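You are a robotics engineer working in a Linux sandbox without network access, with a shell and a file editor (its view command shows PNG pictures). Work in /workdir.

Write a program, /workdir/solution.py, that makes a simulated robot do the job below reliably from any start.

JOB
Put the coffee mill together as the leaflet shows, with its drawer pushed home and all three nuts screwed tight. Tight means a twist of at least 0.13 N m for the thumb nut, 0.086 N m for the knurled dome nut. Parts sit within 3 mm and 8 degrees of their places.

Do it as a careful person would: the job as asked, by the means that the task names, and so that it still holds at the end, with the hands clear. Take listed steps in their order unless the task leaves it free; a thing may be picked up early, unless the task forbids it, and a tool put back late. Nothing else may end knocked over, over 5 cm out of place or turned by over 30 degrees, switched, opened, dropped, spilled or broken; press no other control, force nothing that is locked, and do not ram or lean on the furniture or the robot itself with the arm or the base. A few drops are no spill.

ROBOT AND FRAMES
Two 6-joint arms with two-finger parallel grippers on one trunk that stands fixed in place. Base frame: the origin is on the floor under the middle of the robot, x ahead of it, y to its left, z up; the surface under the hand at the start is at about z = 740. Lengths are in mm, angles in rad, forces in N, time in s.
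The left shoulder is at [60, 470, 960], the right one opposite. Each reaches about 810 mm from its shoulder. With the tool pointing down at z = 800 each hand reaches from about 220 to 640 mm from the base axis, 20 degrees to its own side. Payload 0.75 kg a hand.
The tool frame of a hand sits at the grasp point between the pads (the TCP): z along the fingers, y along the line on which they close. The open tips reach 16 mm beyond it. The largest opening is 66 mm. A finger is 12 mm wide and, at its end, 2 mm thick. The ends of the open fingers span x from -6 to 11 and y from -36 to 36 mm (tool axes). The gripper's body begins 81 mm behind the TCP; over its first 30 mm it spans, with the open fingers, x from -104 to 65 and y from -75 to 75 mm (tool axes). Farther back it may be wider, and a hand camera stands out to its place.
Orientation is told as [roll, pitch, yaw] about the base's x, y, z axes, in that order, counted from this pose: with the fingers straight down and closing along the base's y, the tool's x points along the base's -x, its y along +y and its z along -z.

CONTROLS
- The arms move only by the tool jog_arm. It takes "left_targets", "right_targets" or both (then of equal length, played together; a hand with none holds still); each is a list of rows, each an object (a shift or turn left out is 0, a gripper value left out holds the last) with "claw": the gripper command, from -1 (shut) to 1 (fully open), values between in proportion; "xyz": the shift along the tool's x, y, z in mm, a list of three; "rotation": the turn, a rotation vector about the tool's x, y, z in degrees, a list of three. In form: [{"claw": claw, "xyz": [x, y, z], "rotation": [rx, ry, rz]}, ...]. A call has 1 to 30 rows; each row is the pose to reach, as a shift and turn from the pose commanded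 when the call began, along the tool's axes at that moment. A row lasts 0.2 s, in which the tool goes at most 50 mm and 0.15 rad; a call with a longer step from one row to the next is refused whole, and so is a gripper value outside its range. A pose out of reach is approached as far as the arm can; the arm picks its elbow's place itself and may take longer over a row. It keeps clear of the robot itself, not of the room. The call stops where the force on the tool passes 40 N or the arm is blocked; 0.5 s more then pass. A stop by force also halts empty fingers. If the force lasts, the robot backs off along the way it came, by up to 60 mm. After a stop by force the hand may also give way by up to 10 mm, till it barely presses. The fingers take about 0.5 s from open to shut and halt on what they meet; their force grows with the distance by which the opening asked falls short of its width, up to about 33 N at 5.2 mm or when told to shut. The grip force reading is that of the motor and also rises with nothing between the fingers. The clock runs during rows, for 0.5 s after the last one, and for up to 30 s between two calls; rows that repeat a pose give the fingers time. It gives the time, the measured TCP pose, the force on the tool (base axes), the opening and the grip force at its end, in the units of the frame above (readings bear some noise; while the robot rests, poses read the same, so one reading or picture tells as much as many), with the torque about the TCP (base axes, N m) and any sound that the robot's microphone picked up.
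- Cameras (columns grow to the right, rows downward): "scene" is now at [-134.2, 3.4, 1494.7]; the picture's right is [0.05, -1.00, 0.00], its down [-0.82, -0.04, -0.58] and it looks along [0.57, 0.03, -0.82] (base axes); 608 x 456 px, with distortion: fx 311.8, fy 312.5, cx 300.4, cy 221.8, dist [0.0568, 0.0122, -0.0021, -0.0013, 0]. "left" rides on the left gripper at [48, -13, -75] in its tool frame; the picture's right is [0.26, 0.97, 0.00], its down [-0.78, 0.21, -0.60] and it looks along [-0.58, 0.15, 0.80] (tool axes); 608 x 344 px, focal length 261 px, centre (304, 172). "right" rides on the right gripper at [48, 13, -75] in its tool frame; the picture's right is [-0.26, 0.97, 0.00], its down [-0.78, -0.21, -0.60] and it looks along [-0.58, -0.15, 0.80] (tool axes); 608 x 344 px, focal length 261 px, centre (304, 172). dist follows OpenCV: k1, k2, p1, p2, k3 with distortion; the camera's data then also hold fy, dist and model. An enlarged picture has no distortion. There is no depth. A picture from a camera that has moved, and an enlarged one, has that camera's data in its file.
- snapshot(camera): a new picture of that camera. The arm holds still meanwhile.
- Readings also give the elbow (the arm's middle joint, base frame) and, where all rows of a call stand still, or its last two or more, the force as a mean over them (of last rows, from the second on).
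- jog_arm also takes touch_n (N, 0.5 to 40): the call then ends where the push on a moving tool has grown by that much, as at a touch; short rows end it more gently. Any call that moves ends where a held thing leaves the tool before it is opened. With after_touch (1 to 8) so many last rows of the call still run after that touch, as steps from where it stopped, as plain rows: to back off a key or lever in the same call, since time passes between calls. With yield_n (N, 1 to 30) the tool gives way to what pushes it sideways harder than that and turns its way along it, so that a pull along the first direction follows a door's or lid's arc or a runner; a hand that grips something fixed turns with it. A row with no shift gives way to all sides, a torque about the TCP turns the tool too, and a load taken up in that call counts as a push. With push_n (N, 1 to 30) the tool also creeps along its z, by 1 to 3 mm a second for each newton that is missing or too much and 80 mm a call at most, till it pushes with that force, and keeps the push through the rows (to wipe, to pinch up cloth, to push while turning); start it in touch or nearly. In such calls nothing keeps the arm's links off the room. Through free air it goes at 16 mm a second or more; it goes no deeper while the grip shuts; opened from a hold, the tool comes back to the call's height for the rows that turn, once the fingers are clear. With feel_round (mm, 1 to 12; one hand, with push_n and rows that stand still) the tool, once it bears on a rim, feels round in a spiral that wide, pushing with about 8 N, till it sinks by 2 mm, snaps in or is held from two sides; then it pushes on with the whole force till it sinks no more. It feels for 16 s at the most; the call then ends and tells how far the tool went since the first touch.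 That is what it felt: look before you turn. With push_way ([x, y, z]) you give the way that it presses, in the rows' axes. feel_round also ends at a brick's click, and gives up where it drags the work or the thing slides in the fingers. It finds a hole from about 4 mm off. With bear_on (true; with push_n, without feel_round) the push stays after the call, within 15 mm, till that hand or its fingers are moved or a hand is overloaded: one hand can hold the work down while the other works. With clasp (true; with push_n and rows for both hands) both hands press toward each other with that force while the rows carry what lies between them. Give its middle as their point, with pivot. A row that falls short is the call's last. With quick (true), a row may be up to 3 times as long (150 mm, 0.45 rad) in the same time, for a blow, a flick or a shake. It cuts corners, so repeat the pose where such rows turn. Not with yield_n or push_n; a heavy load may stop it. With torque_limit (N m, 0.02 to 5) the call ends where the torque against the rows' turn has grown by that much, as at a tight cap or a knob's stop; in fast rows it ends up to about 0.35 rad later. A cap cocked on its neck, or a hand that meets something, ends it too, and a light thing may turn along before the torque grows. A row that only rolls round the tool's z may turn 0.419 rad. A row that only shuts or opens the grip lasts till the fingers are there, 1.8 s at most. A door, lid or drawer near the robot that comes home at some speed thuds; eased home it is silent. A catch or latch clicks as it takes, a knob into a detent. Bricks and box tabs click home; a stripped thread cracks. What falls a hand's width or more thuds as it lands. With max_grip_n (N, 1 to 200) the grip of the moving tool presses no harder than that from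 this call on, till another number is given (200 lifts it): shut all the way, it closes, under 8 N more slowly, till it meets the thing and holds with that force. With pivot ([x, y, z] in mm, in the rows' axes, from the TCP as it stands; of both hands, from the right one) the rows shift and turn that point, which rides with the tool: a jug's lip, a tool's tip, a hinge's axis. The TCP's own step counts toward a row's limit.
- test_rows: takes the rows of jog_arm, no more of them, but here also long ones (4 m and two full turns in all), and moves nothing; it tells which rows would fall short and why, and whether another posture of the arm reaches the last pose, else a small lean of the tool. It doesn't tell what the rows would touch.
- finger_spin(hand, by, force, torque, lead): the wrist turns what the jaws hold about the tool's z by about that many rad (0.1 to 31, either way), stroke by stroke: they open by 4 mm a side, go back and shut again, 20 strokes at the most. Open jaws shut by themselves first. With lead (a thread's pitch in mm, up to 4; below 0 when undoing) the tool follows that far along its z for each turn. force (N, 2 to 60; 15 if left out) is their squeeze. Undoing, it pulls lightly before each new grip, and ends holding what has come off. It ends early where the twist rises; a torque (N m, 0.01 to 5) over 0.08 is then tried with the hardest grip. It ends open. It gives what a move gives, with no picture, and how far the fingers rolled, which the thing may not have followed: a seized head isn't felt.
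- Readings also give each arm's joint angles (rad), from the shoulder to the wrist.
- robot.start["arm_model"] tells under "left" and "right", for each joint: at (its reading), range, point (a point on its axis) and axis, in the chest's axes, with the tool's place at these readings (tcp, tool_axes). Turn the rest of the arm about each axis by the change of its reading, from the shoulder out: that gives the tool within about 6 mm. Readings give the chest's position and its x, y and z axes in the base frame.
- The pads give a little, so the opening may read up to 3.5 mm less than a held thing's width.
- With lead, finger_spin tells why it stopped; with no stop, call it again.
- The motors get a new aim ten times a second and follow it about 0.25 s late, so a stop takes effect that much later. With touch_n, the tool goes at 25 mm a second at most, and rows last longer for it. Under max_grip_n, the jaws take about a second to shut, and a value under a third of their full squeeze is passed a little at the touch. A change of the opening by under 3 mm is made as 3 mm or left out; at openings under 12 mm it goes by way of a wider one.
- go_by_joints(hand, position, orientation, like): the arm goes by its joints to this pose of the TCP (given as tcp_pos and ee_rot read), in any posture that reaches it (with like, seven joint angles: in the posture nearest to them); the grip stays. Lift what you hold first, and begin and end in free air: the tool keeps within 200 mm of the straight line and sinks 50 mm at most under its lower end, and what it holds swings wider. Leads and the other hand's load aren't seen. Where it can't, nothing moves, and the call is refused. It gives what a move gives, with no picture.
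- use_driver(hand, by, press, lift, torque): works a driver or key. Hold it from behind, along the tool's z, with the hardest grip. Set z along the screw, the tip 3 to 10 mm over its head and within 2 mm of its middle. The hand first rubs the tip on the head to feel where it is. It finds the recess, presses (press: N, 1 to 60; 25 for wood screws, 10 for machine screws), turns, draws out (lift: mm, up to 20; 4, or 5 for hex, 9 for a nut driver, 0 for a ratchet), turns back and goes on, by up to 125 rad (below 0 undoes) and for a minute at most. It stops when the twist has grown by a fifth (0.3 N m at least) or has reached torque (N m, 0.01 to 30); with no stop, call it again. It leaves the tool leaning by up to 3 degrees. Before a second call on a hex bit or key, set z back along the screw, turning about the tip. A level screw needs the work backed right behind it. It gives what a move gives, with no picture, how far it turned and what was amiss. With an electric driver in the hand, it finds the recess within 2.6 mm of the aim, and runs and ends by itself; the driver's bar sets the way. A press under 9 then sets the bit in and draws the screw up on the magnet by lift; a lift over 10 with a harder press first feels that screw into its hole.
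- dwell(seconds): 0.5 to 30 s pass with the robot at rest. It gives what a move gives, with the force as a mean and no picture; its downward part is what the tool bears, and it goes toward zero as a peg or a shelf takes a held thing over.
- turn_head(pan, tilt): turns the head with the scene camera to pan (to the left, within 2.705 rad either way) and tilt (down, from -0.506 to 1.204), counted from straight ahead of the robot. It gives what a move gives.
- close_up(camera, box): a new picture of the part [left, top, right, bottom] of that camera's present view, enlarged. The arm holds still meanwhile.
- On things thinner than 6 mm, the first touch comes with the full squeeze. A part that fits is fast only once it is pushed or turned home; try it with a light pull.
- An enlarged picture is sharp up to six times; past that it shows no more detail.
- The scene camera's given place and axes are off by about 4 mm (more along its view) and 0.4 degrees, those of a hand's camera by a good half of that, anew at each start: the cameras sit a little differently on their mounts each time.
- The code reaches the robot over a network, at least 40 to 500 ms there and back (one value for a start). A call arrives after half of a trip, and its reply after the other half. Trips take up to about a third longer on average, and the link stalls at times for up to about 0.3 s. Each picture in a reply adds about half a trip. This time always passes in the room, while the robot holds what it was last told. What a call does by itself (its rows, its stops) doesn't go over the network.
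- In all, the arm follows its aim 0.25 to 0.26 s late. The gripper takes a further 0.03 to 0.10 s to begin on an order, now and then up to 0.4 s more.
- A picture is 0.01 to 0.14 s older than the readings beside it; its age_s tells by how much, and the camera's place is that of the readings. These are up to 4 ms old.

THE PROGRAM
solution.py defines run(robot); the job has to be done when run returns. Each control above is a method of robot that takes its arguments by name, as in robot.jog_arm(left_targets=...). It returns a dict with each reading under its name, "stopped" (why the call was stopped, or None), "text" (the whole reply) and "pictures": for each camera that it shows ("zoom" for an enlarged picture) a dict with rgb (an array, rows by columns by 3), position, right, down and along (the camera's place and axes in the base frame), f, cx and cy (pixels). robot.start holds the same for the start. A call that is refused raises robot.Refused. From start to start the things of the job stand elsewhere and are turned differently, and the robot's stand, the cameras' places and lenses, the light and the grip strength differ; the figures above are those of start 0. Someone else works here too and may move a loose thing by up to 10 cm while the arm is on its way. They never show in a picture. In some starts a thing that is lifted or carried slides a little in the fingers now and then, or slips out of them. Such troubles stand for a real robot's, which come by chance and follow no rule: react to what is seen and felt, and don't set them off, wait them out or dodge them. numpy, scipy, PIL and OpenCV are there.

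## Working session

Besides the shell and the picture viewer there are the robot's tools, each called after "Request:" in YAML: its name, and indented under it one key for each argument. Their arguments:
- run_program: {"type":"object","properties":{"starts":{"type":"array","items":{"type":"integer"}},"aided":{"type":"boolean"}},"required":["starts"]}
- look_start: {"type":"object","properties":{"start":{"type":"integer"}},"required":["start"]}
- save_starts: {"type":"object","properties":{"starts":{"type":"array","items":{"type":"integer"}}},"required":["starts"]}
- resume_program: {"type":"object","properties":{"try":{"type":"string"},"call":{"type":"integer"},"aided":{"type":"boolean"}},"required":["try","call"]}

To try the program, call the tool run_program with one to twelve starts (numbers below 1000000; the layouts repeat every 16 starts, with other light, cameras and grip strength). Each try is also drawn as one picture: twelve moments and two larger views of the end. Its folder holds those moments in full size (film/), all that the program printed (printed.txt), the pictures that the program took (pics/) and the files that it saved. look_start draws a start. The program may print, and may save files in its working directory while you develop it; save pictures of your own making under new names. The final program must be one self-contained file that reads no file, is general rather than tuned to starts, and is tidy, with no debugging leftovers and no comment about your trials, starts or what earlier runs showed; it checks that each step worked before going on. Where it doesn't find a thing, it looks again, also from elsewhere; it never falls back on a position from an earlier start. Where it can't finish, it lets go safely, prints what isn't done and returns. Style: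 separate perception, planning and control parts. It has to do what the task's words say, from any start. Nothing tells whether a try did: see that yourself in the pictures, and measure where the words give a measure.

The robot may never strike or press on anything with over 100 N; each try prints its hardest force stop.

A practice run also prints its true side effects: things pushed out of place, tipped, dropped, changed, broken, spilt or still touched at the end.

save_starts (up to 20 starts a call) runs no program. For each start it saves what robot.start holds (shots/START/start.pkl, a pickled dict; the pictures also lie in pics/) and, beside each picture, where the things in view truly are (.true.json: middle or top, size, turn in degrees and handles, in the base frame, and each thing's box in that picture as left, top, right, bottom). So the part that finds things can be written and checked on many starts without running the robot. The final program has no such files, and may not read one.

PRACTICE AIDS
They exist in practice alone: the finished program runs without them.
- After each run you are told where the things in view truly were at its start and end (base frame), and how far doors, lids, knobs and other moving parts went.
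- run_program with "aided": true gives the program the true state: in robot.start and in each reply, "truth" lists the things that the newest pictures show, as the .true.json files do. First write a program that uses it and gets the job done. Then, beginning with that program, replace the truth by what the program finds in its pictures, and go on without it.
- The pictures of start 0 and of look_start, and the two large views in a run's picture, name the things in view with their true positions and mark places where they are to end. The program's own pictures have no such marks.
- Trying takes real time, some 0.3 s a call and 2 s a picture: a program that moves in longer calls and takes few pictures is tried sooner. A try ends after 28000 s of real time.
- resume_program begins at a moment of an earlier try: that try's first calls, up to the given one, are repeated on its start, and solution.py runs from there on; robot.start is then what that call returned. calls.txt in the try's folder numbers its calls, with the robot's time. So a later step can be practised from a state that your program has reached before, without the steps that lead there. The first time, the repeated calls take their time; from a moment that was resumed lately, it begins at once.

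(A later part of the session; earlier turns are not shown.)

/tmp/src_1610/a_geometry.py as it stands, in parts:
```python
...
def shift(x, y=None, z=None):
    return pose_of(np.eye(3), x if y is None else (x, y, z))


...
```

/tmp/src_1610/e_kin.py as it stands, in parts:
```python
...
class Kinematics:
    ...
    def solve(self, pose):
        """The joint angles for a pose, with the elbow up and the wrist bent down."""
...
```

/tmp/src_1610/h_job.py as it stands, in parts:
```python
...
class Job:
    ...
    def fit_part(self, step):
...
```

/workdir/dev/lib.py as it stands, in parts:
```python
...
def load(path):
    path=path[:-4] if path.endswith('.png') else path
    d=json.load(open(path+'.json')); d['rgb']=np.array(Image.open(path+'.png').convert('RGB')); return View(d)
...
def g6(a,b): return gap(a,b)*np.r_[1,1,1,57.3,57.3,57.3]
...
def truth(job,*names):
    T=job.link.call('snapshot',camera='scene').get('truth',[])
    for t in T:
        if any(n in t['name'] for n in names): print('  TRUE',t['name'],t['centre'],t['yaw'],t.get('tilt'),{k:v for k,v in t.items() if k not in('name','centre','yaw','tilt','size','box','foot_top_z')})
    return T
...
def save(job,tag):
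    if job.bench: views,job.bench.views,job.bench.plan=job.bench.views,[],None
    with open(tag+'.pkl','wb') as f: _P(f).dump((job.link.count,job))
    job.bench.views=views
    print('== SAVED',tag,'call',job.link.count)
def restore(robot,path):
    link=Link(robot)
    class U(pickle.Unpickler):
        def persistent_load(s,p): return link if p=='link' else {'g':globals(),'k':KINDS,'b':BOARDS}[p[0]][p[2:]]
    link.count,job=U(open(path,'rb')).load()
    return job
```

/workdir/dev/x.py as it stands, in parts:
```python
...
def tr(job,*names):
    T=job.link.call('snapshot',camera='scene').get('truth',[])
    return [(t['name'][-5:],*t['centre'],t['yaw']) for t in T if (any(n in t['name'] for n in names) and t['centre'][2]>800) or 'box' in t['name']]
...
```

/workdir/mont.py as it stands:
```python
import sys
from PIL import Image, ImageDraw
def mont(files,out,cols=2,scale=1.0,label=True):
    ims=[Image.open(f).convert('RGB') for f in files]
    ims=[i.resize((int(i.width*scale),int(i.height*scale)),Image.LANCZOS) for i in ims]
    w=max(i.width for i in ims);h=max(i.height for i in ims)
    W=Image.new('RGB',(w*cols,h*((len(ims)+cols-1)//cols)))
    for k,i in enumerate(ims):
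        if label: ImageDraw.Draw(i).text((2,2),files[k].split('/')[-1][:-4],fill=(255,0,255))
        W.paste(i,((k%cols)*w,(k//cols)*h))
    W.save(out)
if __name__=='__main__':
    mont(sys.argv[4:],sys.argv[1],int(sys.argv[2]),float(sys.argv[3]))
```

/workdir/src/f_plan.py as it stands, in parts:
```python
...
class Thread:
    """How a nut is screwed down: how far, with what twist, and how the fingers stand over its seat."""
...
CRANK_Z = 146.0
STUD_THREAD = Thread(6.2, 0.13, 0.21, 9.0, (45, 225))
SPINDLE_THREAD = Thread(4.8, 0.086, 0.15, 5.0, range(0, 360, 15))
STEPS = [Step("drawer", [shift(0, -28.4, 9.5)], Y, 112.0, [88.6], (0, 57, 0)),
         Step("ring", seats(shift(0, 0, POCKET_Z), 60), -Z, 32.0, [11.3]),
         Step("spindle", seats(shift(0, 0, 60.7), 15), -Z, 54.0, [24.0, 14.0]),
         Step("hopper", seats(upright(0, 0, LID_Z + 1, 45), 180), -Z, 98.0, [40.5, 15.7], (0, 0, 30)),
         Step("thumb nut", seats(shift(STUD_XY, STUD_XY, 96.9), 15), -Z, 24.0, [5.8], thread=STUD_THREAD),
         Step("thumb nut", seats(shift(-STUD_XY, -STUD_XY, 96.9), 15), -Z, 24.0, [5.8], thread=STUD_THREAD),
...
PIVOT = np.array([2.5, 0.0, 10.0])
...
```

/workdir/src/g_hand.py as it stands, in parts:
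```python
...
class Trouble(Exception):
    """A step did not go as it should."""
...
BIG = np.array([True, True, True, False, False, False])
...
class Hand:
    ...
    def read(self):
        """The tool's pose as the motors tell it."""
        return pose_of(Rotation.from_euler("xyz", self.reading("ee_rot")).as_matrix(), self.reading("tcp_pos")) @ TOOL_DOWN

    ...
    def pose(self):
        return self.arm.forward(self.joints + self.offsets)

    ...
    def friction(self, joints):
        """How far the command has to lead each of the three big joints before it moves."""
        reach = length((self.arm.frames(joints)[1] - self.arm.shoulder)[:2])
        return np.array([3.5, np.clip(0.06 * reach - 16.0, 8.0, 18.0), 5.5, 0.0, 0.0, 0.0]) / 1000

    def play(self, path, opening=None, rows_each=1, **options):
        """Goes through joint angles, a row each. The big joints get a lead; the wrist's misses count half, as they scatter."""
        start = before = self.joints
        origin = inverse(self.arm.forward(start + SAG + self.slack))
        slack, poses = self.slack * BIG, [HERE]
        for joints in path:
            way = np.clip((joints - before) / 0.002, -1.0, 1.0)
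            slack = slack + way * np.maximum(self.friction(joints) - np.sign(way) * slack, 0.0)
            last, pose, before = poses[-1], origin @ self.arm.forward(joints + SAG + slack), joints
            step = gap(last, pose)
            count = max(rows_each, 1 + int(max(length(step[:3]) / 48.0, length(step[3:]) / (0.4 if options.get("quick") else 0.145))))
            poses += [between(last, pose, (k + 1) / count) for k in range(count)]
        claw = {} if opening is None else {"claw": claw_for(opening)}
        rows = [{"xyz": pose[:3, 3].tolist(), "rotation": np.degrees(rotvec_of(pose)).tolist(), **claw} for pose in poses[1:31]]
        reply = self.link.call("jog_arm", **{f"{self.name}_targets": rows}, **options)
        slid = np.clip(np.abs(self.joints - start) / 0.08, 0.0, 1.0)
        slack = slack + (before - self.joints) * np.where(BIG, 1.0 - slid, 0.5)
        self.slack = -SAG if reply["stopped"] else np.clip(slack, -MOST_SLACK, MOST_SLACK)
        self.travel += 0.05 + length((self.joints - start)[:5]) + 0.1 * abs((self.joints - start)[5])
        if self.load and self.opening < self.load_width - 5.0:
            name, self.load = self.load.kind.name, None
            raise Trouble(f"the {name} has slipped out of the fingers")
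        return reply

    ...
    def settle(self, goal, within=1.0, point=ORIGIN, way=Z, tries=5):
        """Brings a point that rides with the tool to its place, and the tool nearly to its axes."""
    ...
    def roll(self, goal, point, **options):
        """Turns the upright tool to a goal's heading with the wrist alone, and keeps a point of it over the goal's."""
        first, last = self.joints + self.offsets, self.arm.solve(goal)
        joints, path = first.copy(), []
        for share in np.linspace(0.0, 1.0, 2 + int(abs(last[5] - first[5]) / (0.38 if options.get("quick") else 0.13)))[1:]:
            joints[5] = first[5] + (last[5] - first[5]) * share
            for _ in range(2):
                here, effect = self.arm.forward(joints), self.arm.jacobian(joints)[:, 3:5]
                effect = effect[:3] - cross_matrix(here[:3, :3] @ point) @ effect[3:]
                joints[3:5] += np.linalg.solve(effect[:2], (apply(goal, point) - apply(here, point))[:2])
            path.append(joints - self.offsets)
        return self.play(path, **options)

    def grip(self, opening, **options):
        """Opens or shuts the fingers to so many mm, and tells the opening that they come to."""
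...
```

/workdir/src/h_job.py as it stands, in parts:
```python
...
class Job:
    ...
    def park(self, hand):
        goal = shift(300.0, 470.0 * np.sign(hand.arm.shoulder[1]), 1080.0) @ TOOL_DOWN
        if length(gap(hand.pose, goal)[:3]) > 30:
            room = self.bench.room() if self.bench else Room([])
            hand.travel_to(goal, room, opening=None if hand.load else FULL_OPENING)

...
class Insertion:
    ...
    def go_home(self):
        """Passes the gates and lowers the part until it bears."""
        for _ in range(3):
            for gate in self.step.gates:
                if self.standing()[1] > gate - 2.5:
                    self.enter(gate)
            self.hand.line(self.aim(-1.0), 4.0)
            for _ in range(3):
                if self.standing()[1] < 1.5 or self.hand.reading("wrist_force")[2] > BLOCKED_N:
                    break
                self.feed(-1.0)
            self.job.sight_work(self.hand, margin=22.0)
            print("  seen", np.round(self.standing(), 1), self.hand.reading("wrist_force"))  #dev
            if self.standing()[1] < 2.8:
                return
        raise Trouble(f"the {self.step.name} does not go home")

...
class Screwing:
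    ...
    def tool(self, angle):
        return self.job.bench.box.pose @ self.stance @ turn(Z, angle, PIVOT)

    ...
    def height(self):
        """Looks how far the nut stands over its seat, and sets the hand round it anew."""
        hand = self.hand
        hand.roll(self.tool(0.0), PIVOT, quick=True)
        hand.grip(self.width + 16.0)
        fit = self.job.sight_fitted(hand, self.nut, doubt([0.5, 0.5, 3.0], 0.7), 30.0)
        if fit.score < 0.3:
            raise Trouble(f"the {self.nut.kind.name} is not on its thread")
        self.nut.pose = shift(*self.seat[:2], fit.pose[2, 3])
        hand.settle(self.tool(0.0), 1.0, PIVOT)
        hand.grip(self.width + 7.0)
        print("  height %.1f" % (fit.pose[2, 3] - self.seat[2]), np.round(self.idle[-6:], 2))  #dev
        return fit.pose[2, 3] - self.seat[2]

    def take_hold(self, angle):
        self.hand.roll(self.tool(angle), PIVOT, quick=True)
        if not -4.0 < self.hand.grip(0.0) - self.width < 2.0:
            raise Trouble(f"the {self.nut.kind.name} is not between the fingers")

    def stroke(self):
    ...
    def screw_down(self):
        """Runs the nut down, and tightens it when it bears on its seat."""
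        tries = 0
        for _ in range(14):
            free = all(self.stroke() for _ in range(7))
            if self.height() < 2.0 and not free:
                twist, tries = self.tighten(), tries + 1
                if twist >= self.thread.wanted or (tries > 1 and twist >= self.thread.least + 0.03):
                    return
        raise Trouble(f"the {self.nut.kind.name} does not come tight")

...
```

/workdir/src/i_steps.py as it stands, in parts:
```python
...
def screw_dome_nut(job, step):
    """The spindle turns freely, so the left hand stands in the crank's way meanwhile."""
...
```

```bash
cd /workdir && grep -v '^  \[' runs/028_start1/printed.txt | cut -c1-130 | head -75; grep -n "close_up" runs/026_start1/calls.txt | tail -4;  python3 - <<'EOF'
import json,glob
for f in sorted(glob.glob('/workdir/runs/026_start1/pics/*.json'))[-8:]:
    d=json.load(open(f)); print(f[-16:],d.get('position'))
EOF
```

```text
PICK thumb nut right 10 1.7
  opening 18.9 [ 1.76  1.18  0.73  0.   -0.15  0.01] 33.0
  held [-0.56  0.15  0.   -0.83 -0.05  0.07] 18.9
  feed 13.8 [ 0.2 13.6] [-2.1 -3.5  1.8]
  feed 11.7 [ 2.5 13.8] [ 0.3 -0.6  2.4]
  feed 11.3 [ 0.5 10.6] [1.6 0.4 1.6]
  feed 8.3 [0.3 9. ] [1.  0.1 2.5]
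  feed 6.5 [0.4 5.9] [1.3 0.2 3.3]
  feed 3.4 [0.2 3.6] [1.5 0.2 2.5]
  feed 1.1 [0.5 0.9] [ 0.2 -1.9  2.3]
  seen [0.1 0.1] [-1.7 -5.2  4.5]
  CHECK thumb nut [-0.68 -0.42 -0.77 -0.1   0.13  0.08]
== SAVED placed call 439
   z read 900.9 est 902.4 box 740.0 slack [-6. 16. -6.  3. -1.  3.] q [ 1.01  0.7   1.04 -0.08  1.44  0.23] [ -7.9 -11.7  -2.2]
   z read 875.8 est 876.7 box 740.0 slack [-6. 16.  8.  1. -3.  1.] q [ 1.    0.73  1.08 -0.08  1.37  0.23] [-0.4  0.7  2.8]
   z read 866.1 est 866.9 box 740.0 slack [-2. 19.  2. -0.  3.  1.] q [ 1.    0.73  1.1  -0.08  1.34  0.23] [-2.8 -4.1  1.9]
   z read 854.5 est 855.3 box 740.0 slack [ 3. 16. 11. -1. -2.  0.] q [ 1.    0.75  1.11 -0.07  1.32  0.24] [-1.2 -1.4  3.2]
   z read 852.5 est 853.4 box 740.0 slack [ 3. 16. 11.  1. -1. -6.] q [ 1.    0.75  1.11 -0.07  1.33 -0.53] [-0.7 -0.8  2.1]
   z read 852.1 est 852.9 box 740.0 slack [ 4. 15. 11. -3. -0.  5.] q [ 1.    0.76  1.11 -0.07  1.33  1.01] [-3.  -4.4  1.2]
   z read 851.1 est 852.1 box 740.0 slack [ 4. 16.  7.  1.  1. -3.] q [ 1.    0.76  1.11 -0.06  1.32 -0.54] [-4.2 -6.4  1.4]
   z read 851.0 est 851.9 box 740.0 slack [ 5. 17.  4. -4.  1.  5.] q [ 1.    0.75  1.11 -0.07  1.32  1.01] [-2.7 -4.9  1.5]
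   z read 850.5 est 851.6 box 740.0 slack [ 4. 16.  4. -1.  1. -5.] q [ 1.    0.76  1.11 -0.06  1.32 -0.54] [-1.4 -2.6  1. ]
   z read 850.3 est 851.2 box 740.0 slack [ 4. 15.  7. -2. -0. -1.] q [ 1.    0.76  1.11 -0.07  1.32  1.02] [ -6.6 -10.9   0.3]
   z read 849.3 est 850.4 box 740.0 slack [ 5. 13.  6. -1.  5. -4.] q [ 1.    0.76  1.11 -0.06  1.31 -0.54] [1.6 1.7 1.2]
   z read 849.3 est 850.1 box 740.0 slack [ 5. 13.  5.  0.  3.  2.] q [ 1.    0.76  1.11 -0.07  1.31  1.01] [ 0.9  0.2 -0.4]
   z read 849.0 est 850.0 box 740.0 slack [ 4. 13.  5.  2.  3. -6.] q [ 1.    0.76  1.11 -0.06  1.31 -0.53] [-0.6 -0.6  1.4]
   z read 849.0 est 849.8 box 740.0 slack [ 5. 13.  5. -0.  3.  2.] q [ 1.    0.76  1.11 -0.07  1.32  1.01] [2.3 1.6 1.2]
   z read 848.4 est 849.4 box 740.0 slack [ 4. 14.  3.  2.  0. -6.] q [ 1.    0.76  1.11 -0.06  1.32 -0.53] [-1.5 -2.6 -0.1]
   z read 848.3 est 849.1 box 740.0 slack [ 2. 12.  5. -1. -1.  1.] q [ 1.    0.76  1.11 -0.07  1.32  1.02] [-2.4 -3.3  0.3]
   z read 848.2 est 849.1 box 740.0 slack [ 2. 11.  6.  2. -2. -6.] q [ 1.    0.76  1.11 -0.07  1.32 -0.53] [2.7 2.2 1. ]
   z read 848.0 est 848.8 box 740.0 slack [-0. 11.  4. -2.  1.  1.] q [ 1.01  0.76  1.11 -0.08  1.32  1.02] [ 1.6  1.7 -0.2]
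   z read 847.9 est 848.6 box 740.0 slack [-0. 12.  2.  0. -2. -3.] q [ 1.01  0.76  1.11 -0.08  1.32  0.24] [-3.9 -5.1 -0.1]
   z read 858.9 est 859.9 box 740.0 slack [ -0. -10.   2.  -0.  -4.   0.] q [ 1.01  0.74  1.11 -0.07  1.32  0.23] [ 1.5  4.3 -4.3]
   z read 857.6 est 858.7 box 740.0 slack [-0. 20.  4.  0.  2. -0.] q [ 1.01  0.74  1.11 -0.07  1.31  0.23] [ 0.2 -0.1  2.7]
   z read 854.1 est 855.1 box 740.0 slack [-1. 20.  3.  1. -1. -1.] q [ 1.01  0.75  1.11 -0.07  1.32  0.23] [-1.2 -1.1  2.8]
  height 4.5 [0.05 0.1  0.08 0.1  0.08 0.08]
   z read 851.4 est 852.5 box 740.0 slack [-0. 21.  0.  1.  3. -4.] q [ 1.01  0.75  1.11 -0.07  1.31 -0.54] [-3.  -3.9  1.4]
   z read 851.2 est 852.1 box 740.0 slack [ 2. 20.  2. -1.  2.  6.] q [ 1.    0.76  1.11 -0.08  1.32  1.  ] [-2.6 -4.8  0.4]
   z read 849.8 est 851.0 box 740.0 slack [ 3. 20. -3.  1.  5. -3.] q [ 1.    0.76  1.11 -0.06  1.31 -0.55] [-4.3 -5.3 -0.1]
   z read 849.9 est 850.9 box 740.0 slack [ 5. 20. -3. -1.  1.  3.] q [ 1.    0.76  1.11 -0.07  1.32  1.01] [ 1.  -0.6  1.7]
   z read 849.7 est 851.0 box 740.0 slack [ 5. 20. -2. -1.  1. -4.] q [ 1.    0.76  1.11 -0.05  1.31 -0.54] [-0.2 -1.1  0.6]
   z read 849.3 est 850.4 box 740.0 slack [ 6. 18. -0.  0.  1.  5.] q [ 1.    0.76  1.11 -0.07  1.31  1.  ] [-0.8 -0.8  0.4]
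   z read 848.2 est 849.6 box 740.0 slack [ 6. 18. -4.  0.  3. -6.] q [ 1.    0.76  1.11 -0.05  1.31 -0.54] [-1.6 -3.3  0.4]
   z read 848.2 est 849.3 box 740.0 slack [ 6. 16. -0. -1. -1.  4.] q [ 1.    0.76  1.11 -0.06  1.31  1.  ] [-2.5 -4.7 -0.8]
   z read 848.0 est 849.3 box 740.0 slack [ 5. 15.  1.  1. -2. -6.] q [ 1.    0.76  1.11 -0.05  1.31 -0.54] [-3.3 -7.2  0.2]
   z read 848.5 est 849.6 box 740.0 slack [ 2. 17. -2. -2.  1.  3.] q [ 1.    0.76  1.11 -0.06  1.32  1.01] [4.  5.6 1.7]
   z read 848.6 est 849.8 box 740.0 slack [ 3. 16.  0. -1.  0. -6.] q [ 1.    0.76  1.11 -0.06  1.31 -0.54] [-3.1 -3.7  0.4]
   z read 848.9 est 849.9 box 740.0 slack [ 2. 17. -1. -3.  2.  1.] q [ 1.01  0.76  1.11 -0.07  1.31  1.01] [ 0.2 -0.9 -0.9]
   z read 847.8 est 849.0 box 740.0 slack [ 3. 14.  1. -1.  0. -3.] q [ 1.    0.76  1.11 -0.06  1.31 -0.55] [ 0.   1.2 -0.9]
   z read 847.8 est 848.7 box 740.0 slack [-1. 14.  1. -1. -0.  3.] q [ 1.01  0.76  1.11 -0.07  1.31  1.01] [2.3 4.2 0.6]
   z read 847.7 est 848.5 box 740.0 slack [-1. 14.  1.  2.  0. -6.] q [ 1.01  0.76  1.11 -0.09  1.31  0.24] [ 3.2  4.7 -1. ]
   z read 852.0 est 852.7 box 740.0 slack [  6.  13. -12.   3.   2.  -6.] q [ 1.01  0.76  1.1  -0.08  1.34  0.23] [-2.8 -6.  -2.1]
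   z read 857.0 est 857.7 box 740.0 slack [ 8. 10. -3.  2. -5. -1.] q [ 1.01  0.76  1.08 -0.08  1.35  0.22] [-2.8 -5.7 -1.7]
   z read 861.5 est 862.3 box 740.0 slack [  6. -11.  12.   2.  -4.  -1.] q [ 1.01  0.74  1.1  -0.08  1.33  0.22] [ 9.4 13.5 -1.3]
   z read 856.0 est 856.9 box 740.0 slack [ 7. -5.  7. -1.  3.  1.] q [ 1.01  0.74  1.13 -0.08  1.3   0.22] [ 8.4 12.7 -1.7]
   z read 857.1 est 857.9 box 740.0 slack [ 6. 20. -6.  1.  1.  2.] q [ 1.01  0.75  1.11 -0.08  1.32  0.22] [ -7.6 -11.8  -0.5]
  height 2.7 [0.08 0.09 0.06 0.09 0.03 0.06]
   z read 857.2 est 858.0 box 740.0 slack [ 6. 20. -6.  3.  2. -4.] q [ 1.01  0.75  1.1  -0.08  1.33 -0.55] [-3.5 -6.3  0.1]
   z read 857.1 est 857.7 box 740.0 slack [ 5. 18. -3.  1. -1.  2.] q [ 1.01  0.75  1.1  -0.09  1.34  1.  ] [-4.5 -6.5  2.4]
   z read 856.9 est 857.6 box 740.0 slack [ 5. 19. -4.  2. -0. -6.] q [ 1.01  0.75  1.1  -0.08  1.34 -0.55] [-2.8 -5.5  0.4]
   z read 856.8 est 857.4 box 740.0 slack [ 4. 18. -4. -1.  0.  1.] q [ 1.01  0.75  1.1  -0.09  1.34  1.  ] [1.  1.3 1.2]
   z read 856.8 est 857.6 box 740.0 slack [ 4. 17. -2.  0. -1. -6.] q [ 1.01  0.75  1.1  -0.08  1.34 -0.55] [1.7 2.3 2.1]
   z read 856.6 est 857.2 box 740.0 slack [ 5. 15.  2. -1.  0.  3.] q [ 1.01  0.75  1.1  -0.09  1.34  1.  ] [-0.2 -2.   0.1]
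   z read 856.5 est 857.2 box 740.0 slack [ 4. 14.  2.  1. -2. -6.] q [ 1.01  0.75  1.09 -0.07  1.34 -0.55] [ 0.4 -0.1  2. ]
   z read 856.4 est 857.0 box 740.0 slack [ 3. 13.  4. -3. -1.  5.] q [ 1.01  0.76  1.09 -0.09  1.34  0.99] [5.2 5.8 3.3]
   z read 855.2 est 856.0 box 740.0 slack [ 3. 12.  5. -0. -2. -6.] q [ 1.01  0.76  1.1  -0.07  1.34 -0.55] [ 1.6  1.9 -0.2]
   z read 855.3 est 855.9 box 740.0 slack [ 3. 11.  7. -4.  0.  4.] q [ 1.01  0.76  1.1  -0.09  1.34  1.  ] [-2.7 -6.5 -0.5]
   z read 855.0 est 855.7 box 740.0 slack [ 2. 13.  4.  1. -0. -5.] q [ 1.01  0.76  1.1  -0.08  1.34 -0.55] [-1.4 -2.8 -1.1]
   z read 854.6 est 855.2 box 740.0 slack [ 0. 14. -0. -2.  3.  4.] q [ 1.01  0.75  1.1  -0.09  1.33  1.  ] [-1.  -2.   1.5]
   z read 855.6 est 856.3 box 740.0 slack [-0. 15.  2.  0. -1. -4.] q [ 1.01  0.75  1.1  -0.08  1.33 -0.55] [-6.9 -9.5 -0.9]
   z read 855.9 est 856.3 box 740.0 slack [ 1. 15.  2.  0.  2.  5.] q [ 1.01  0.75  1.1  -0.1   1.33  0.99] [ 0.1 -3.   0.7]
   z read 855.5 est 856.1 box 740.0 slack [ 1. 14.  3. -0. -3. -5.] q [ 1.01  0.76  1.1  -0.09  1.34  0.23] [-3.1 -5.3 -0.3]
  height 0.8 [0.07 0.09 0.08 0.09 0.12 0.11]
   z read 855.4 est 855.8 box 740.0 slack [ 1. 15.  2. -0. -5. -4.] q [ 1.01  0.76  1.1  -0.08  1.35 -0.55] [-4.3 -6.8  0.5]
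   z read 855.4 est 855.7 box 740.0 slack [ 1. 15.  2. -2. -0.  4.] q [ 1.01  0.76  1.1  -0.09  1.34  1.  ] [ 1.4  2.2 -0.7]
440:440 651.5 s close_up
479:479 722.5 s close_up
515:515 790.2 s close_up
552:552 859.0 s close_up
cs/474_zoom.json [309.5, -75.4, 935.0]
cs/480_zoom.json [310.6, -73.9, 921.2]
cs/485_zoom.json [305.9, -81.2, 976.8]
cs/487_zoom.json [311.0, -51.0, 974.7]
cs/489_zoom.json [310.4, -51.1, 948.6]
cs/530_zoom.json [309.1, -51.2, 935.0]
cs/567_zoom.json [309.6, -48.6, 929.3]
cs/606_zoom.json [308.3, -49.0, 925.0]
```

```bash
cd /workdir && python3 - <<'EOF'
import re
p='src/g_hand.py'; s=open(p).read()
s=s.replace('''    def play(self, path, opening=None, rows_each=1, **options):''','''    def play(self, path, opening=None, rows_each=1, lead=None, **options):''')
s=s.replace('''        slack, poses = self.slack * BIG, [HERE]
''','''        slack, poses = self.slack * BIG if lead is None else lead, [HERE]
''')
s=s.replace('''        """Turns the upright tool to a goal's heading with the wrist alone, and keeps a point of it over the goal's."""
        first, last = self.joints + self.offsets, self.arm.solve(goal)
''','''        """Turns the upright tool to a goal's heading with the wrist alone, and keeps a point of it over the goal's.
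        The big joints creep meanwhile, so they are given a slight lead towards the goal."""
        first, last = self.joints + self.offsets, self.arm.solve(goal)
        lead = np.clip(2.0 * (last - first), -0.6 * self.friction(first), 0.6 * self.friction(first))
''')
s=s.replace('''        return self.play(path, **options)

    def grip''','''        return self.play(path, lead=lead, **options)

    def grip''')
open(p,'w').write(s)
p='src/f_plan.py'; s=open(p).read()
s=s.replace("STUD_THREAD = Thread(6.2, 0.13, 0.21, 9.0, (45, 225))","STUD_THREAD = Thread(6.2, 0.13, 0.21, 7.5, (45, 225))")
open(p,'w').write(s)
p='src/h_job.py'; s=open(p).read()
s=s.replace('''        self.hand.roll(self.tool(angle), PIVOT, quick=True)
        if not -4.0 < self.hand.grip(0.0) - self.width < 2.0:
            raise Trouble(f"the {self.nut.kind.name} is not between the fingers")
''','''        for _ in range(3):
            self.hand.roll(self.tool(angle), PIVOT, quick=True)
            if -4.0 < self.hand.grip(0.0) - self.width < 2.0:
                return
            print("  MISSED", self.hand.opening, g6(self.tool(angle), self.hand.pose))  #dev
            self.hand.grip(self.width + 7.0)
            self.height()
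        raise Trouble(f"the {self.nut.kind.name} is not between the fingers")
''')
s=s.replace("self.height() < 2.0","self.height() < 2.5")
s=s.replace('''        self.nut.pose = shift(*self.seat[:2], fit.pose[2, 3])
        hand.settle(self.tool(0.0), 1.0, PIVOT)
''','''        self.nut.pose = shift(*self.seat[:2], fit.pose[2, 3])
        print("  off", g6(self.tool(0.0), hand.pose))  #dev
        hand.settle(self.tool(0.0), 1.5, PIVOT)
''')
open(p,'w').write(s)
EOF
cat > solution.py <<'EOF'
exec(open('/workdir/dev/lib.py').read()); exec(open('/workdir/dev/x.py').read())
def run(robot):
    job=restore(robot,'/workdir/runs/028_start1/nut5.pkl'); bench=job.bench
    fit_part(job,STEPS[6]); save(job,'crank')
    fit_part(job,STEPS[7]); print(tr(job,'crank','dome')); save(job,'dome')
    screw_dome_nut(job,STEPS[7]); save(job,'tight'); truth(job,'crank','dome'); job.park(job.hands['right']); truth(job,'')
EOF
```

```text
(no output)
```

Request:
resume_program:
  try: "028_start1"
  call: 580
  aided: true

```text
start 1: the program crashed; ended at 1448 s after 378 calls; force stops 0; side effects: none; picture: runs/029_start1/film.png
truly, at the start (base frame, mm): coffee mill box middle [585.0, 14.0, 791.0], turned 80.0 degrees; mill drawer middle [500.0, 296.0, 769.0], turned 143.0 degrees; ring burr middle [492.0, 176.0, 762.0], turned -5.0 degrees; burr spindle middle [667.0, 184.0, 804.0], turned -90.0 degrees; mill hopper middle [655.0, -205.0, 776.0], turned -90.0 degrees; mill crank middle [423.0, -264.0, 758.0], turned 24.0 degrees; thumb nut middle [553.0, -165.0, 758.0], turned -104.0 degrees; thumb nut middle [494.0, -156.0, 758.0], turned 69.0 degrees; knurled dome nut middle [576.0, -355.0, 750.0], turned -166.0 degrees; burr board middle [597.0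, 229.0, 752.0], turned -90.0 degrees
truly, at the end (base frame, mm): coffee mill box middle [294.0, -80.0, 791.0], turned 179.0 degrees; mill drawer middle [294.0, -51.0, 769.0], turned 179.0 degrees; ring burr middle [295.0, -80.0, 827.0], turned 59.0 degrees; burr spindle middle [294.0, -80.0, 855.0], turned -178.0 degrees; mill hopper middle [293.0, -80.0, 853.0], turned -136.0 degrees; mill crank middle [303.0, -39.0, 904.0], turned 77.0 degrees; thumb nut middle [347.0, -29.0, 839.0], turned -90.0 degrees; thumb nut middle [242.0, -132.0, 839.0], turned -87.0 degrees; knurled dome nut middle [294.0, -79.0, 908.0], turned -116.0 degrees; hopper board middle [595.0, -205.0, 745.0], turned -90.0 degrees; burr board middle [596.0, 229.0, 752.0], turned -90.0 degrees
0.5  0.3 -0.2  0.3 -0.1]
  off [ 0.25 -1.23  6.95 -0.17 -0.17  0.19]
  height 4.5 [0.09 0.11 0.1  0.06 0.08 0.21]
  STOP 909 jog_arm stopped in row 4 (right hand): the torque grew by the amount asked; the commanded pose is now the measured one
  [57] box 0.47 n277 [-0.2 -0.1 -0.2 -0.   0.  -0. ]
  [58] dome nut 0.59 n111 [-0.2 -0.5 -0.2 -0.2  0.3  0. ]
  off [-0.01 -0.21  6.11  0.08 -0.31  0.47]
  height 4.3 [0.09 0.11 0.1  0.06 0.08 0.21]
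  STOP 919 jog_arm stopped in row 4 (right hand): the torque grew by the amount asked; the commanded pose is now the measured one
  [59] box 0.47 n278 [ 0.3  0.5  0.4  0.1 -0.   0.1]
  [60] dome nut 0.57 n112 [-0.3 -0.2 -0.1 -0.2  0.1 -0. ]
  off [ 0.11 -0.05  3.45 -0.18 -0.1   0.4 ]
  height 4.3 [0.09 0.11 0.1  0.06 0.08 0.21]
  STOP 929 jog_arm stopped in row 4 (right hand): the torque grew by the amount asked; the commanded pose is now the measured one
  [61] box 0.46 n267 [-0.2 -0.1 -0.2 -0.  -0.   0. ]
  [62] dome nut 0.61 n110 [-0.1 -0.3  0.  -0.3  0.4  0. ]
  off [ 0.27 -0.32  3.32 -0.09 -0.37  0.25]
  height 4.3 [0.09 0.11 0.1  0.06 0.08 0.21]
  STOP 940 jog_arm stopped in row 4 (right hand): the torque grew by the amount asked; the commanded pose is now the measured one
  [63] box 0.47 n275 [ 0.2  0.2 -0.   0.   0.   0. ]
  [64] dome nut 0.59 n111 [-0.1 -0.4  0.  -0.3  0.3 -0. ]
  off [-0.37  0.28  4.98 -0.01 -0.18  0.22]
  height 4.3 [0.09 0.11 0.1  0.06 0.08 0.21]
  STOP 950 jog_arm stopped in row 4 (right hand): the torque grew by the amount asked; the commanded pose is now the measured one
  [65] box 0.47 n267 [-0.1 -0.1  0.  -0.1  0.  -0.1]
  [66] dome nut 0.60 n112 [-0.1 -0.5  0.  -0.3  0.2  0. ]
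  off [ 0.48  1.1   4.64  0.46 -0.33  0.56]
  height 4.4 [0.09 0.11 0.1  0.06 0.08 0.21]
Traceback (most recent call last):
  File "solution.py", line 6, in run
    screw_dome_nut(job,STEPS[7]); save(job,'tight'); truth(job,'crank','dome'); job.park(job.hands['right']); truth(job,'')
    ~~~~~~~~~~~~~~^^^^^^^^^^^^^^
  File "/workdir/src/i_steps.py", line 139, in screw_dome_nut
    screwing.screw_down()
    ~~~~~~~~~~~~~~~~~~~^^
  File "/workdir/src/h_job.py", line 278, in screw_down
    raise Trouble(f"the {self.nut.kind.name} does not come tight")
<run_path>.Trouble: the dome nut does not come tight
```

```bash
cd /workdir && cat runs/029_start1/printed.txt | cut -c1-130 | head -95; python3 mont.py pics/m.png 3 0.66 runs/029_start1/fits/0{24,25,26,27,28,29,31,35,36,39,40,66}.png
```

```text
PICK crank right -5 2.0
  [1] crank 0.56 n209 [ 3.4  4.6  0.4  1.1  0.5 -0.6]
  [2] crank 0.50 n263 [-0.6 -1.2  0.6 -0.4  0.1 -0.2]
  opening 19.8 [ 1.03 -0.32 -1.43  0.    0.01 -0.2 ] 32.7
  [3] crank 0.61 n252 [ 0.7  0.4  1.1  0.2 -0.5  0.3]
  held [-0.39  0.03 -1.39  0.27 -0.81 -0.35] 19.8
  [4] crank 0.44 n198 [ 0.1 -0.3  0.4 -0.2 -0.2 -0.2]
  [5] box 0.53 n299 [ 0.7 -1.  -1.9  0.2 -0.1 -0.6]
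  feed 30.2 [ 2.5 29.1] [4.4 6.8 0.8]
  [6] crank 0.46 n234 [ 0.1 -0.2  0.6 -0.3 -0.3 -0.1]
  [7] box 0.52 n250 [-0.1  0.  -0.4  0.2  0.   0. ]
  feed 27.6 [ 0.4 27.6] [4.6 6.7 0.8]
  feed 25.1 [ 0.2 27.2] [2.  4.9 0.4]
  feed 24.7 [ 0.9 23.1] [3.4 6.5 0.8]
  feed 23.1 [ 0.4 21.3] [4.4 7.5 0.7]
  feed 18.8 [ 1.1 20.3] [0.  0.  2.3]
  feed 17.8 [ 0.5 14.7] [-3.6 -9.8 -1.9]
  feed 19.4 [ 1.4 21.5] [-4.6 -5.6  0.4]
  [8] crank 0.44 n231 [-0.  0. -0.  0. -0. -0.]
  [9] box 0.51 n258 [ 0.1  0.5 -0.2  0.1 -0.1 -0.1]
  feed 19.1 [ 0.7 19.1] [0.9 0.7 2.9]
  feed 16.6 [ 1.2 15.8] [0.6 2.3 1.2]
  feed 13.9 [ 1.4 13.7] [-0.7 -2.6  1.2]
  feed 13.7 [ 0.8 12.7] [-0.9 -4.   1.3]
  feed 10.2 [0.5 8.6] [2.5 4.3 1.2]
  feed -1.0 [0.9 1.3] [ 3.8  5.1 10.2]
  [10] crank 0.42 n220 [ 0.2 -0.3  0.6 -1.1 -0.4  0.2]
  [11] box 0.50 n261 [ 0.5 -0.2  0.2 -0.  -0.2 -0.1]
  seen [0.9 1.6] [ 3.8  5.1 10.2]
  [12] box 0.59 n300 [-0.4 -0.3 -0.5 -0.2 -0.   0.3]
  [13] crank 0.49 n139 [-0.1  0.4  0.1 -4.9 -3.9 -1.8]
  CHECK crank [ 0.14 -0.38  0.05  4.84  3.95 -1.85]
== SAVED crank call 615
PICK dome nut right -5 1.0
  [14] dome nut 0.38 n144 [ 4.3  5.4  4.2  0.4 -0.3  0. ]
  [15] dome nut 0.40 n243 [-0.1 -0.3  3.4  0.3 -0.3 -0.1]
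  opening 20.5 [ 0.49  0.08 -0.96 -0.09 -0.25  0.17] 32.9
  [16] dome nut 0.58 n180 [ 1.5  0.8  0.4  1.  -1.8 -0.1]
  held [ 1.41  0.44 -0.84 -0.6   1.72 -0.1 ] 20.5
  [17] dome nut 0.70 n66 [ 0.1  0.  -0.3  0.6 -0.   0. ]
  [18] box 0.58 n215 [ 0.4 -3.1 -1.9 -0.5  0.1  0. ]
  feed 13.4 [ 0.9 12.3] [-1.8 -2.3  1.1]
  [19] dome nut 0.62 n127 [-0.1 -0.1  0.4 -0.1  0.1 -0. ]
  [20] box 0.53 n177 [-0.2 -0.2 -0.5 -0.1  0.   0.1]
  feed 10.6 [ 1.3 10.8] [1.1 1.  2.8]
  feed 8.3 [1.2 6.9] [1.4 4.4 2.5]
  feed 6.9 [0.6 6.7] [-0.5 -0.2  1.7]
  feed 4.2 [0.4 5.2] [-1.7 -2.   2.1]
  feed 2.7 [0.5 3.7] [-5.4 -8.8  2.6]
  feed 1.2 [0.5 3.7] [-3.6 -5.9  5.8]
  feed 1.2 [0.5 3.8] [-2.1 -4.9  8.6]
  BLOCKED dome nut 5.4
  feed 12.6 [ 0.5 14.6] [-1.5 -1.4 -6. ]
  [21] dome nut 0.62 n122 [-0.1 -0.8  0.  -3.9  0.5 -0.1]
  [22] box 0.51 n175 [ 0.2 -0.1 -0.4 -0.1 -0.  -0.1]
  feed 12.4 [ 0.6 11.3] [ 4.9 10.8 -2.7]
  feed 8.8 [0.7 9. ] [ 5.5 11.8 -1.3]
  feed 6.5 [0.6 7. ] [ 5.1 10.1 -1.7]
  feed 4.5 [0.8 4.2] [ 4.7  9.9 -2.3]
  feed 1.7 [0.4 3.6] [0.  1.7 5.2]
  feed 1.1 [0.6 3.6] [ -6.  -11.2   4.7]
  feed 1.1 [1.1 3.4] [-1.5 -3.9  8.3]
  feed 3.4 [1.1 3.4] [ -5.2 -10.2   6.9]
  BLOCKED dome nut 5.4
  feed 12.7 [ 0.8 14.7] [-0.7 -1.5 -6.8]
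  [23] dome nut 0.67 n120 [-0.1 -1.   0.  -4.1  0.5 -0.1]
  [24] box 0.52 n162 [-0.3  0.2  0.   0.1  0.   0. ]
  feed 12.2 [ 0.5 12.8] [ 5.4 11.2 -2.4]
  feed 10.3 [ 1.  10.5] [ 5.1 10.5 -1.9]
  feed 8.0 [1.3 8. ] [ 6.1  9.1 -1.9]
  feed 7.9 [1.1 7.2] [ 7.   9.8 -0.7]
  feed 7.2 [0.7 7.2] [ 5.3  8.3 -2.4]
  feed 4.7 [0.6 5.4] [-4.2 -8.5 -2. ]
  feed 2.9 [0.5 3.4] [-3.1 -6.5  0.2]
  feed 0.9 [0.8 3.2] [ -5.5 -11.7   2.6]
  feed 0.7 [0.9 3.2] [ -4.1 -10.4   4. ]
  feed 0.7 [1.  3.2] [ -4.9 -10.9   7.5]
  feed 3.2 [1.1 3.2] [ -4.1 -10.1   6.6]
  BLOCKED dome nut 5.4
  feed 11.5 [ 1.2 13.2] [ 4.3  6.2 -4. ]
  [25] dome nut 0.69 n117 [-0.  -1.2 -0.1 -5.8  0.4 -0.1]
  [26] box 0.53 n159 [-1.7 -2.7 -1.4 -0.4  0.3 -0.2]
  feed 12.1 [ 2.7 13.1] [ 5.1 10.7 -0.8]
  feed 10.6 [ 0.5 11.6] [-2.6 -1.9  0.9]
  feed 9.1 [0.7 8.2] [-5.7 -8.2 -2.2]
  feed 5.7 [0.9 6.8] [-3.6 -6.9  0.5]
  feed 4.3 [0.3 4.5] [-3.2 -6.5  0.5]
  feed 2.0 [0.7 4.5] [-0.2 -0.4  9.1]
  feed 4.5 [0.6 4.5] [-1.9 -3.3  5.3]
  BLOCKED dome nut 5.4
  feed 11.2 [ 1.  12.4] [ 3.3  4.5 -4.4]
  [27] dome nut 0.66 n118 [-0.1 -1.2 -0.1 -6.5  0.3 -0.2]
  [28] box 0.55 n153 [ 1.6  2.2  1.3  0.3 -0.2 -0.2]
  feed 8.5 [ 2.2 11.8] [ 4.4  9.7 -1.7]
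  feed 9.3 [ 0.5 11. ] [3.9 9.1 0.1]
```

View /workdir/pics/m.png

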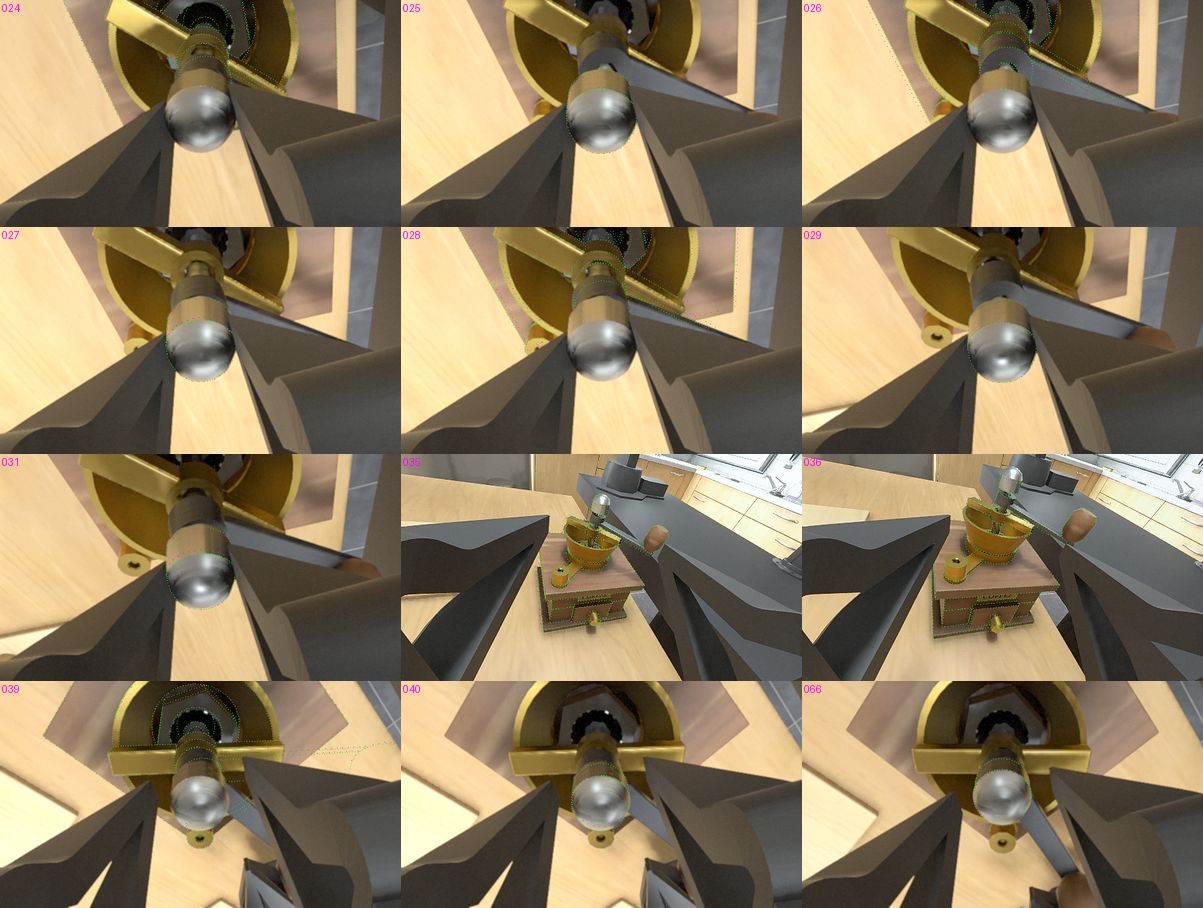

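```bash
cd /workdir && grep -v '^  \[' runs/029_start1/printed.txt | cut -c1-130 | sed -n '76,135p'
```

```text
  BLOCKED dome nut 5.4
  feed 10.0 [ 1.4 11.6] [ 4.1  8.9 -0.9]
  feed 9.0 [1.1 8.7] [ 5.   9.8 -2. ]
  feed 7.9 [1.2 9. ] [ 6.4  7.9 -0.9]
  feed 7.9 [1.6 7.7] [ 5.4 10.  -1.5]
  feed 7.7 [1.2 7.7] [ 4.   8.9 -1. ]
  feed 7.7 [1.6 8.4] [ 4.8  8.4 -0.9]
  feed 7.9 [1.4 8.3] [ 5.6  9.4 -0.9]
  feed 7.9 [1.7 8. ] [ 3.9  4.7 -2.2]
  feed 7.9 [0.6 8.1] [-6.  -7.4 -0.8]
  feed 5.6 [0.7 6.3] [-4.8 -5.5 -0.1]
  feed 3.8 [1.2 3.4] [-6.6 -7.2 -0.5]
  feed 0.9 [1.6 2.5] [1.9 1.4 7. ]
  seen [1.6 2.1] [ 1.  -3.1  9.7]
  CHECK dome nut [ 0.12 -0.24  0.86  0.68 -0.44 -0.04]
[('l box', 294.0, -80.0, 791.0, 179.0), ('crank', 261.0, -51.0, 899.0, 138.0), ('e nut', 292.0, -79.0, 913.0, 67.0)]
== SAVED dome call 708
  off [ 0.19 -0.85 -1.3   0.76  1.24 -1.63]
  height 7.0 [0.09 0.13 0.12 0.11 0.06 0.12]
  off [-0.45 -1.81 -3.05  0.69  1.23 -1.65]
  height 5.7 [0.08 0.09 0.13 0.11 0.12 0.13]
  off [ 1.71 -0.66 -1.26  0.58  0.04 -0.91]
  height 4.7 [0.13 0.11 0.05 0.08 0.09 0.11]
  STOP 847 jog_arm stopped in row 11 (right hand): the torque grew by the amount asked; the commanded pose is now the measured one
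  off [ 1.72  1.05  0.02  1.03  0.37 -1.14]
  height 4.1 [0.09 0.11 0.1  0.06 0.08 0.21]
  STOP 856 jog_arm stopped in row 5 (right hand): the torque grew by the amount asked; the commanded pose is now the measured one
  off [ 0.59  0.35  3.99  0.35 -0.12 -0.36]
  height 4.0 [0.09 0.11 0.1  0.06 0.08 0.21]
  STOP 867 jog_arm stopped in row 3 (right hand): the torque grew by the amount asked; the commanded pose is now the measured one
  off [-0.02 -0.62  4.86  0.25 -0.06 -0.04]
  height 3.8 [0.09 0.11 0.1  0.06 0.08 0.21]
  STOP 877 jog_arm stopped in row 3 (right hand): the torque grew by the amount asked; the commanded pose is now the measured one
  off [ 0.07 -0.54  5.56 -0.08  0.16  0.1 ]
  height 4.3 [0.09 0.11 0.1  0.06 0.08 0.21]
  STOP 888 jog_arm stopped in row 3 (right hand): the torque grew by the amount asked; the commanded pose is now the measured one
  off [ 0.29  0.2   4.97  0.29 -0.17 -0.06]
  height 4.2 [0.09 0.11 0.1  0.06 0.08 0.21]
  STOP 899 jog_arm stopped in row 3 (right hand): the torque grew by the amount asked; the commanded pose is now the measured one
  off [ 0.25 -1.23  6.95 -0.17 -0.17  0.19]
  height 4.5 [0.09 0.11 0.1  0.06 0.08 0.21]
  STOP 909 jog_arm stopped in row 4 (right hand): the torque grew by the amount asked; the commanded pose is now the measured one
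  off [-0.01 -0.21  6.11  0.08 -0.31  0.47]
  height 4.3 [0.09 0.11 0.1  0.06 0.08 0.21]
  STOP 919 jog_arm stopped in row 4 (right hand): the torque grew by the amount asked; the commanded pose is now the measured one
  off [ 0.11 -0.05  3.45 -0.18 -0.1   0.4 ]
  height 4.3 [0.09 0.11 0.1  0.06 0.08 0.21]
  STOP 929 jog_arm stopped in row 4 (right hand): the torque grew by the amount asked; the commanded pose is now the measured one
  off [ 0.27 -0.32  3.32 -0.09 -0.37  0.25]
  height 4.3 [0.09 0.11 0.1  0.06 0.08 0.21]
  STOP 940 jog_arm stopped in row 4 (right hand): the torque grew by the amount asked; the commanded pose is now the measured one
  off [-0.37  0.28  4.98 -0.01 -0.18  0.22]
  height 4.3 [0.09 0.11 0.1  0.06 0.08 0.21]
  STOP 950 jog_arm stopped in row 4 (right hand): the torque grew by the amount asked; the commanded pose is now the measured one
  off [ 0.48  1.1   4.64  0.46 -0.33  0.56]
  height 4.4 [0.09 0.11 0.1  0.06 0.08 0.21]
Traceback (most recent call last):
```

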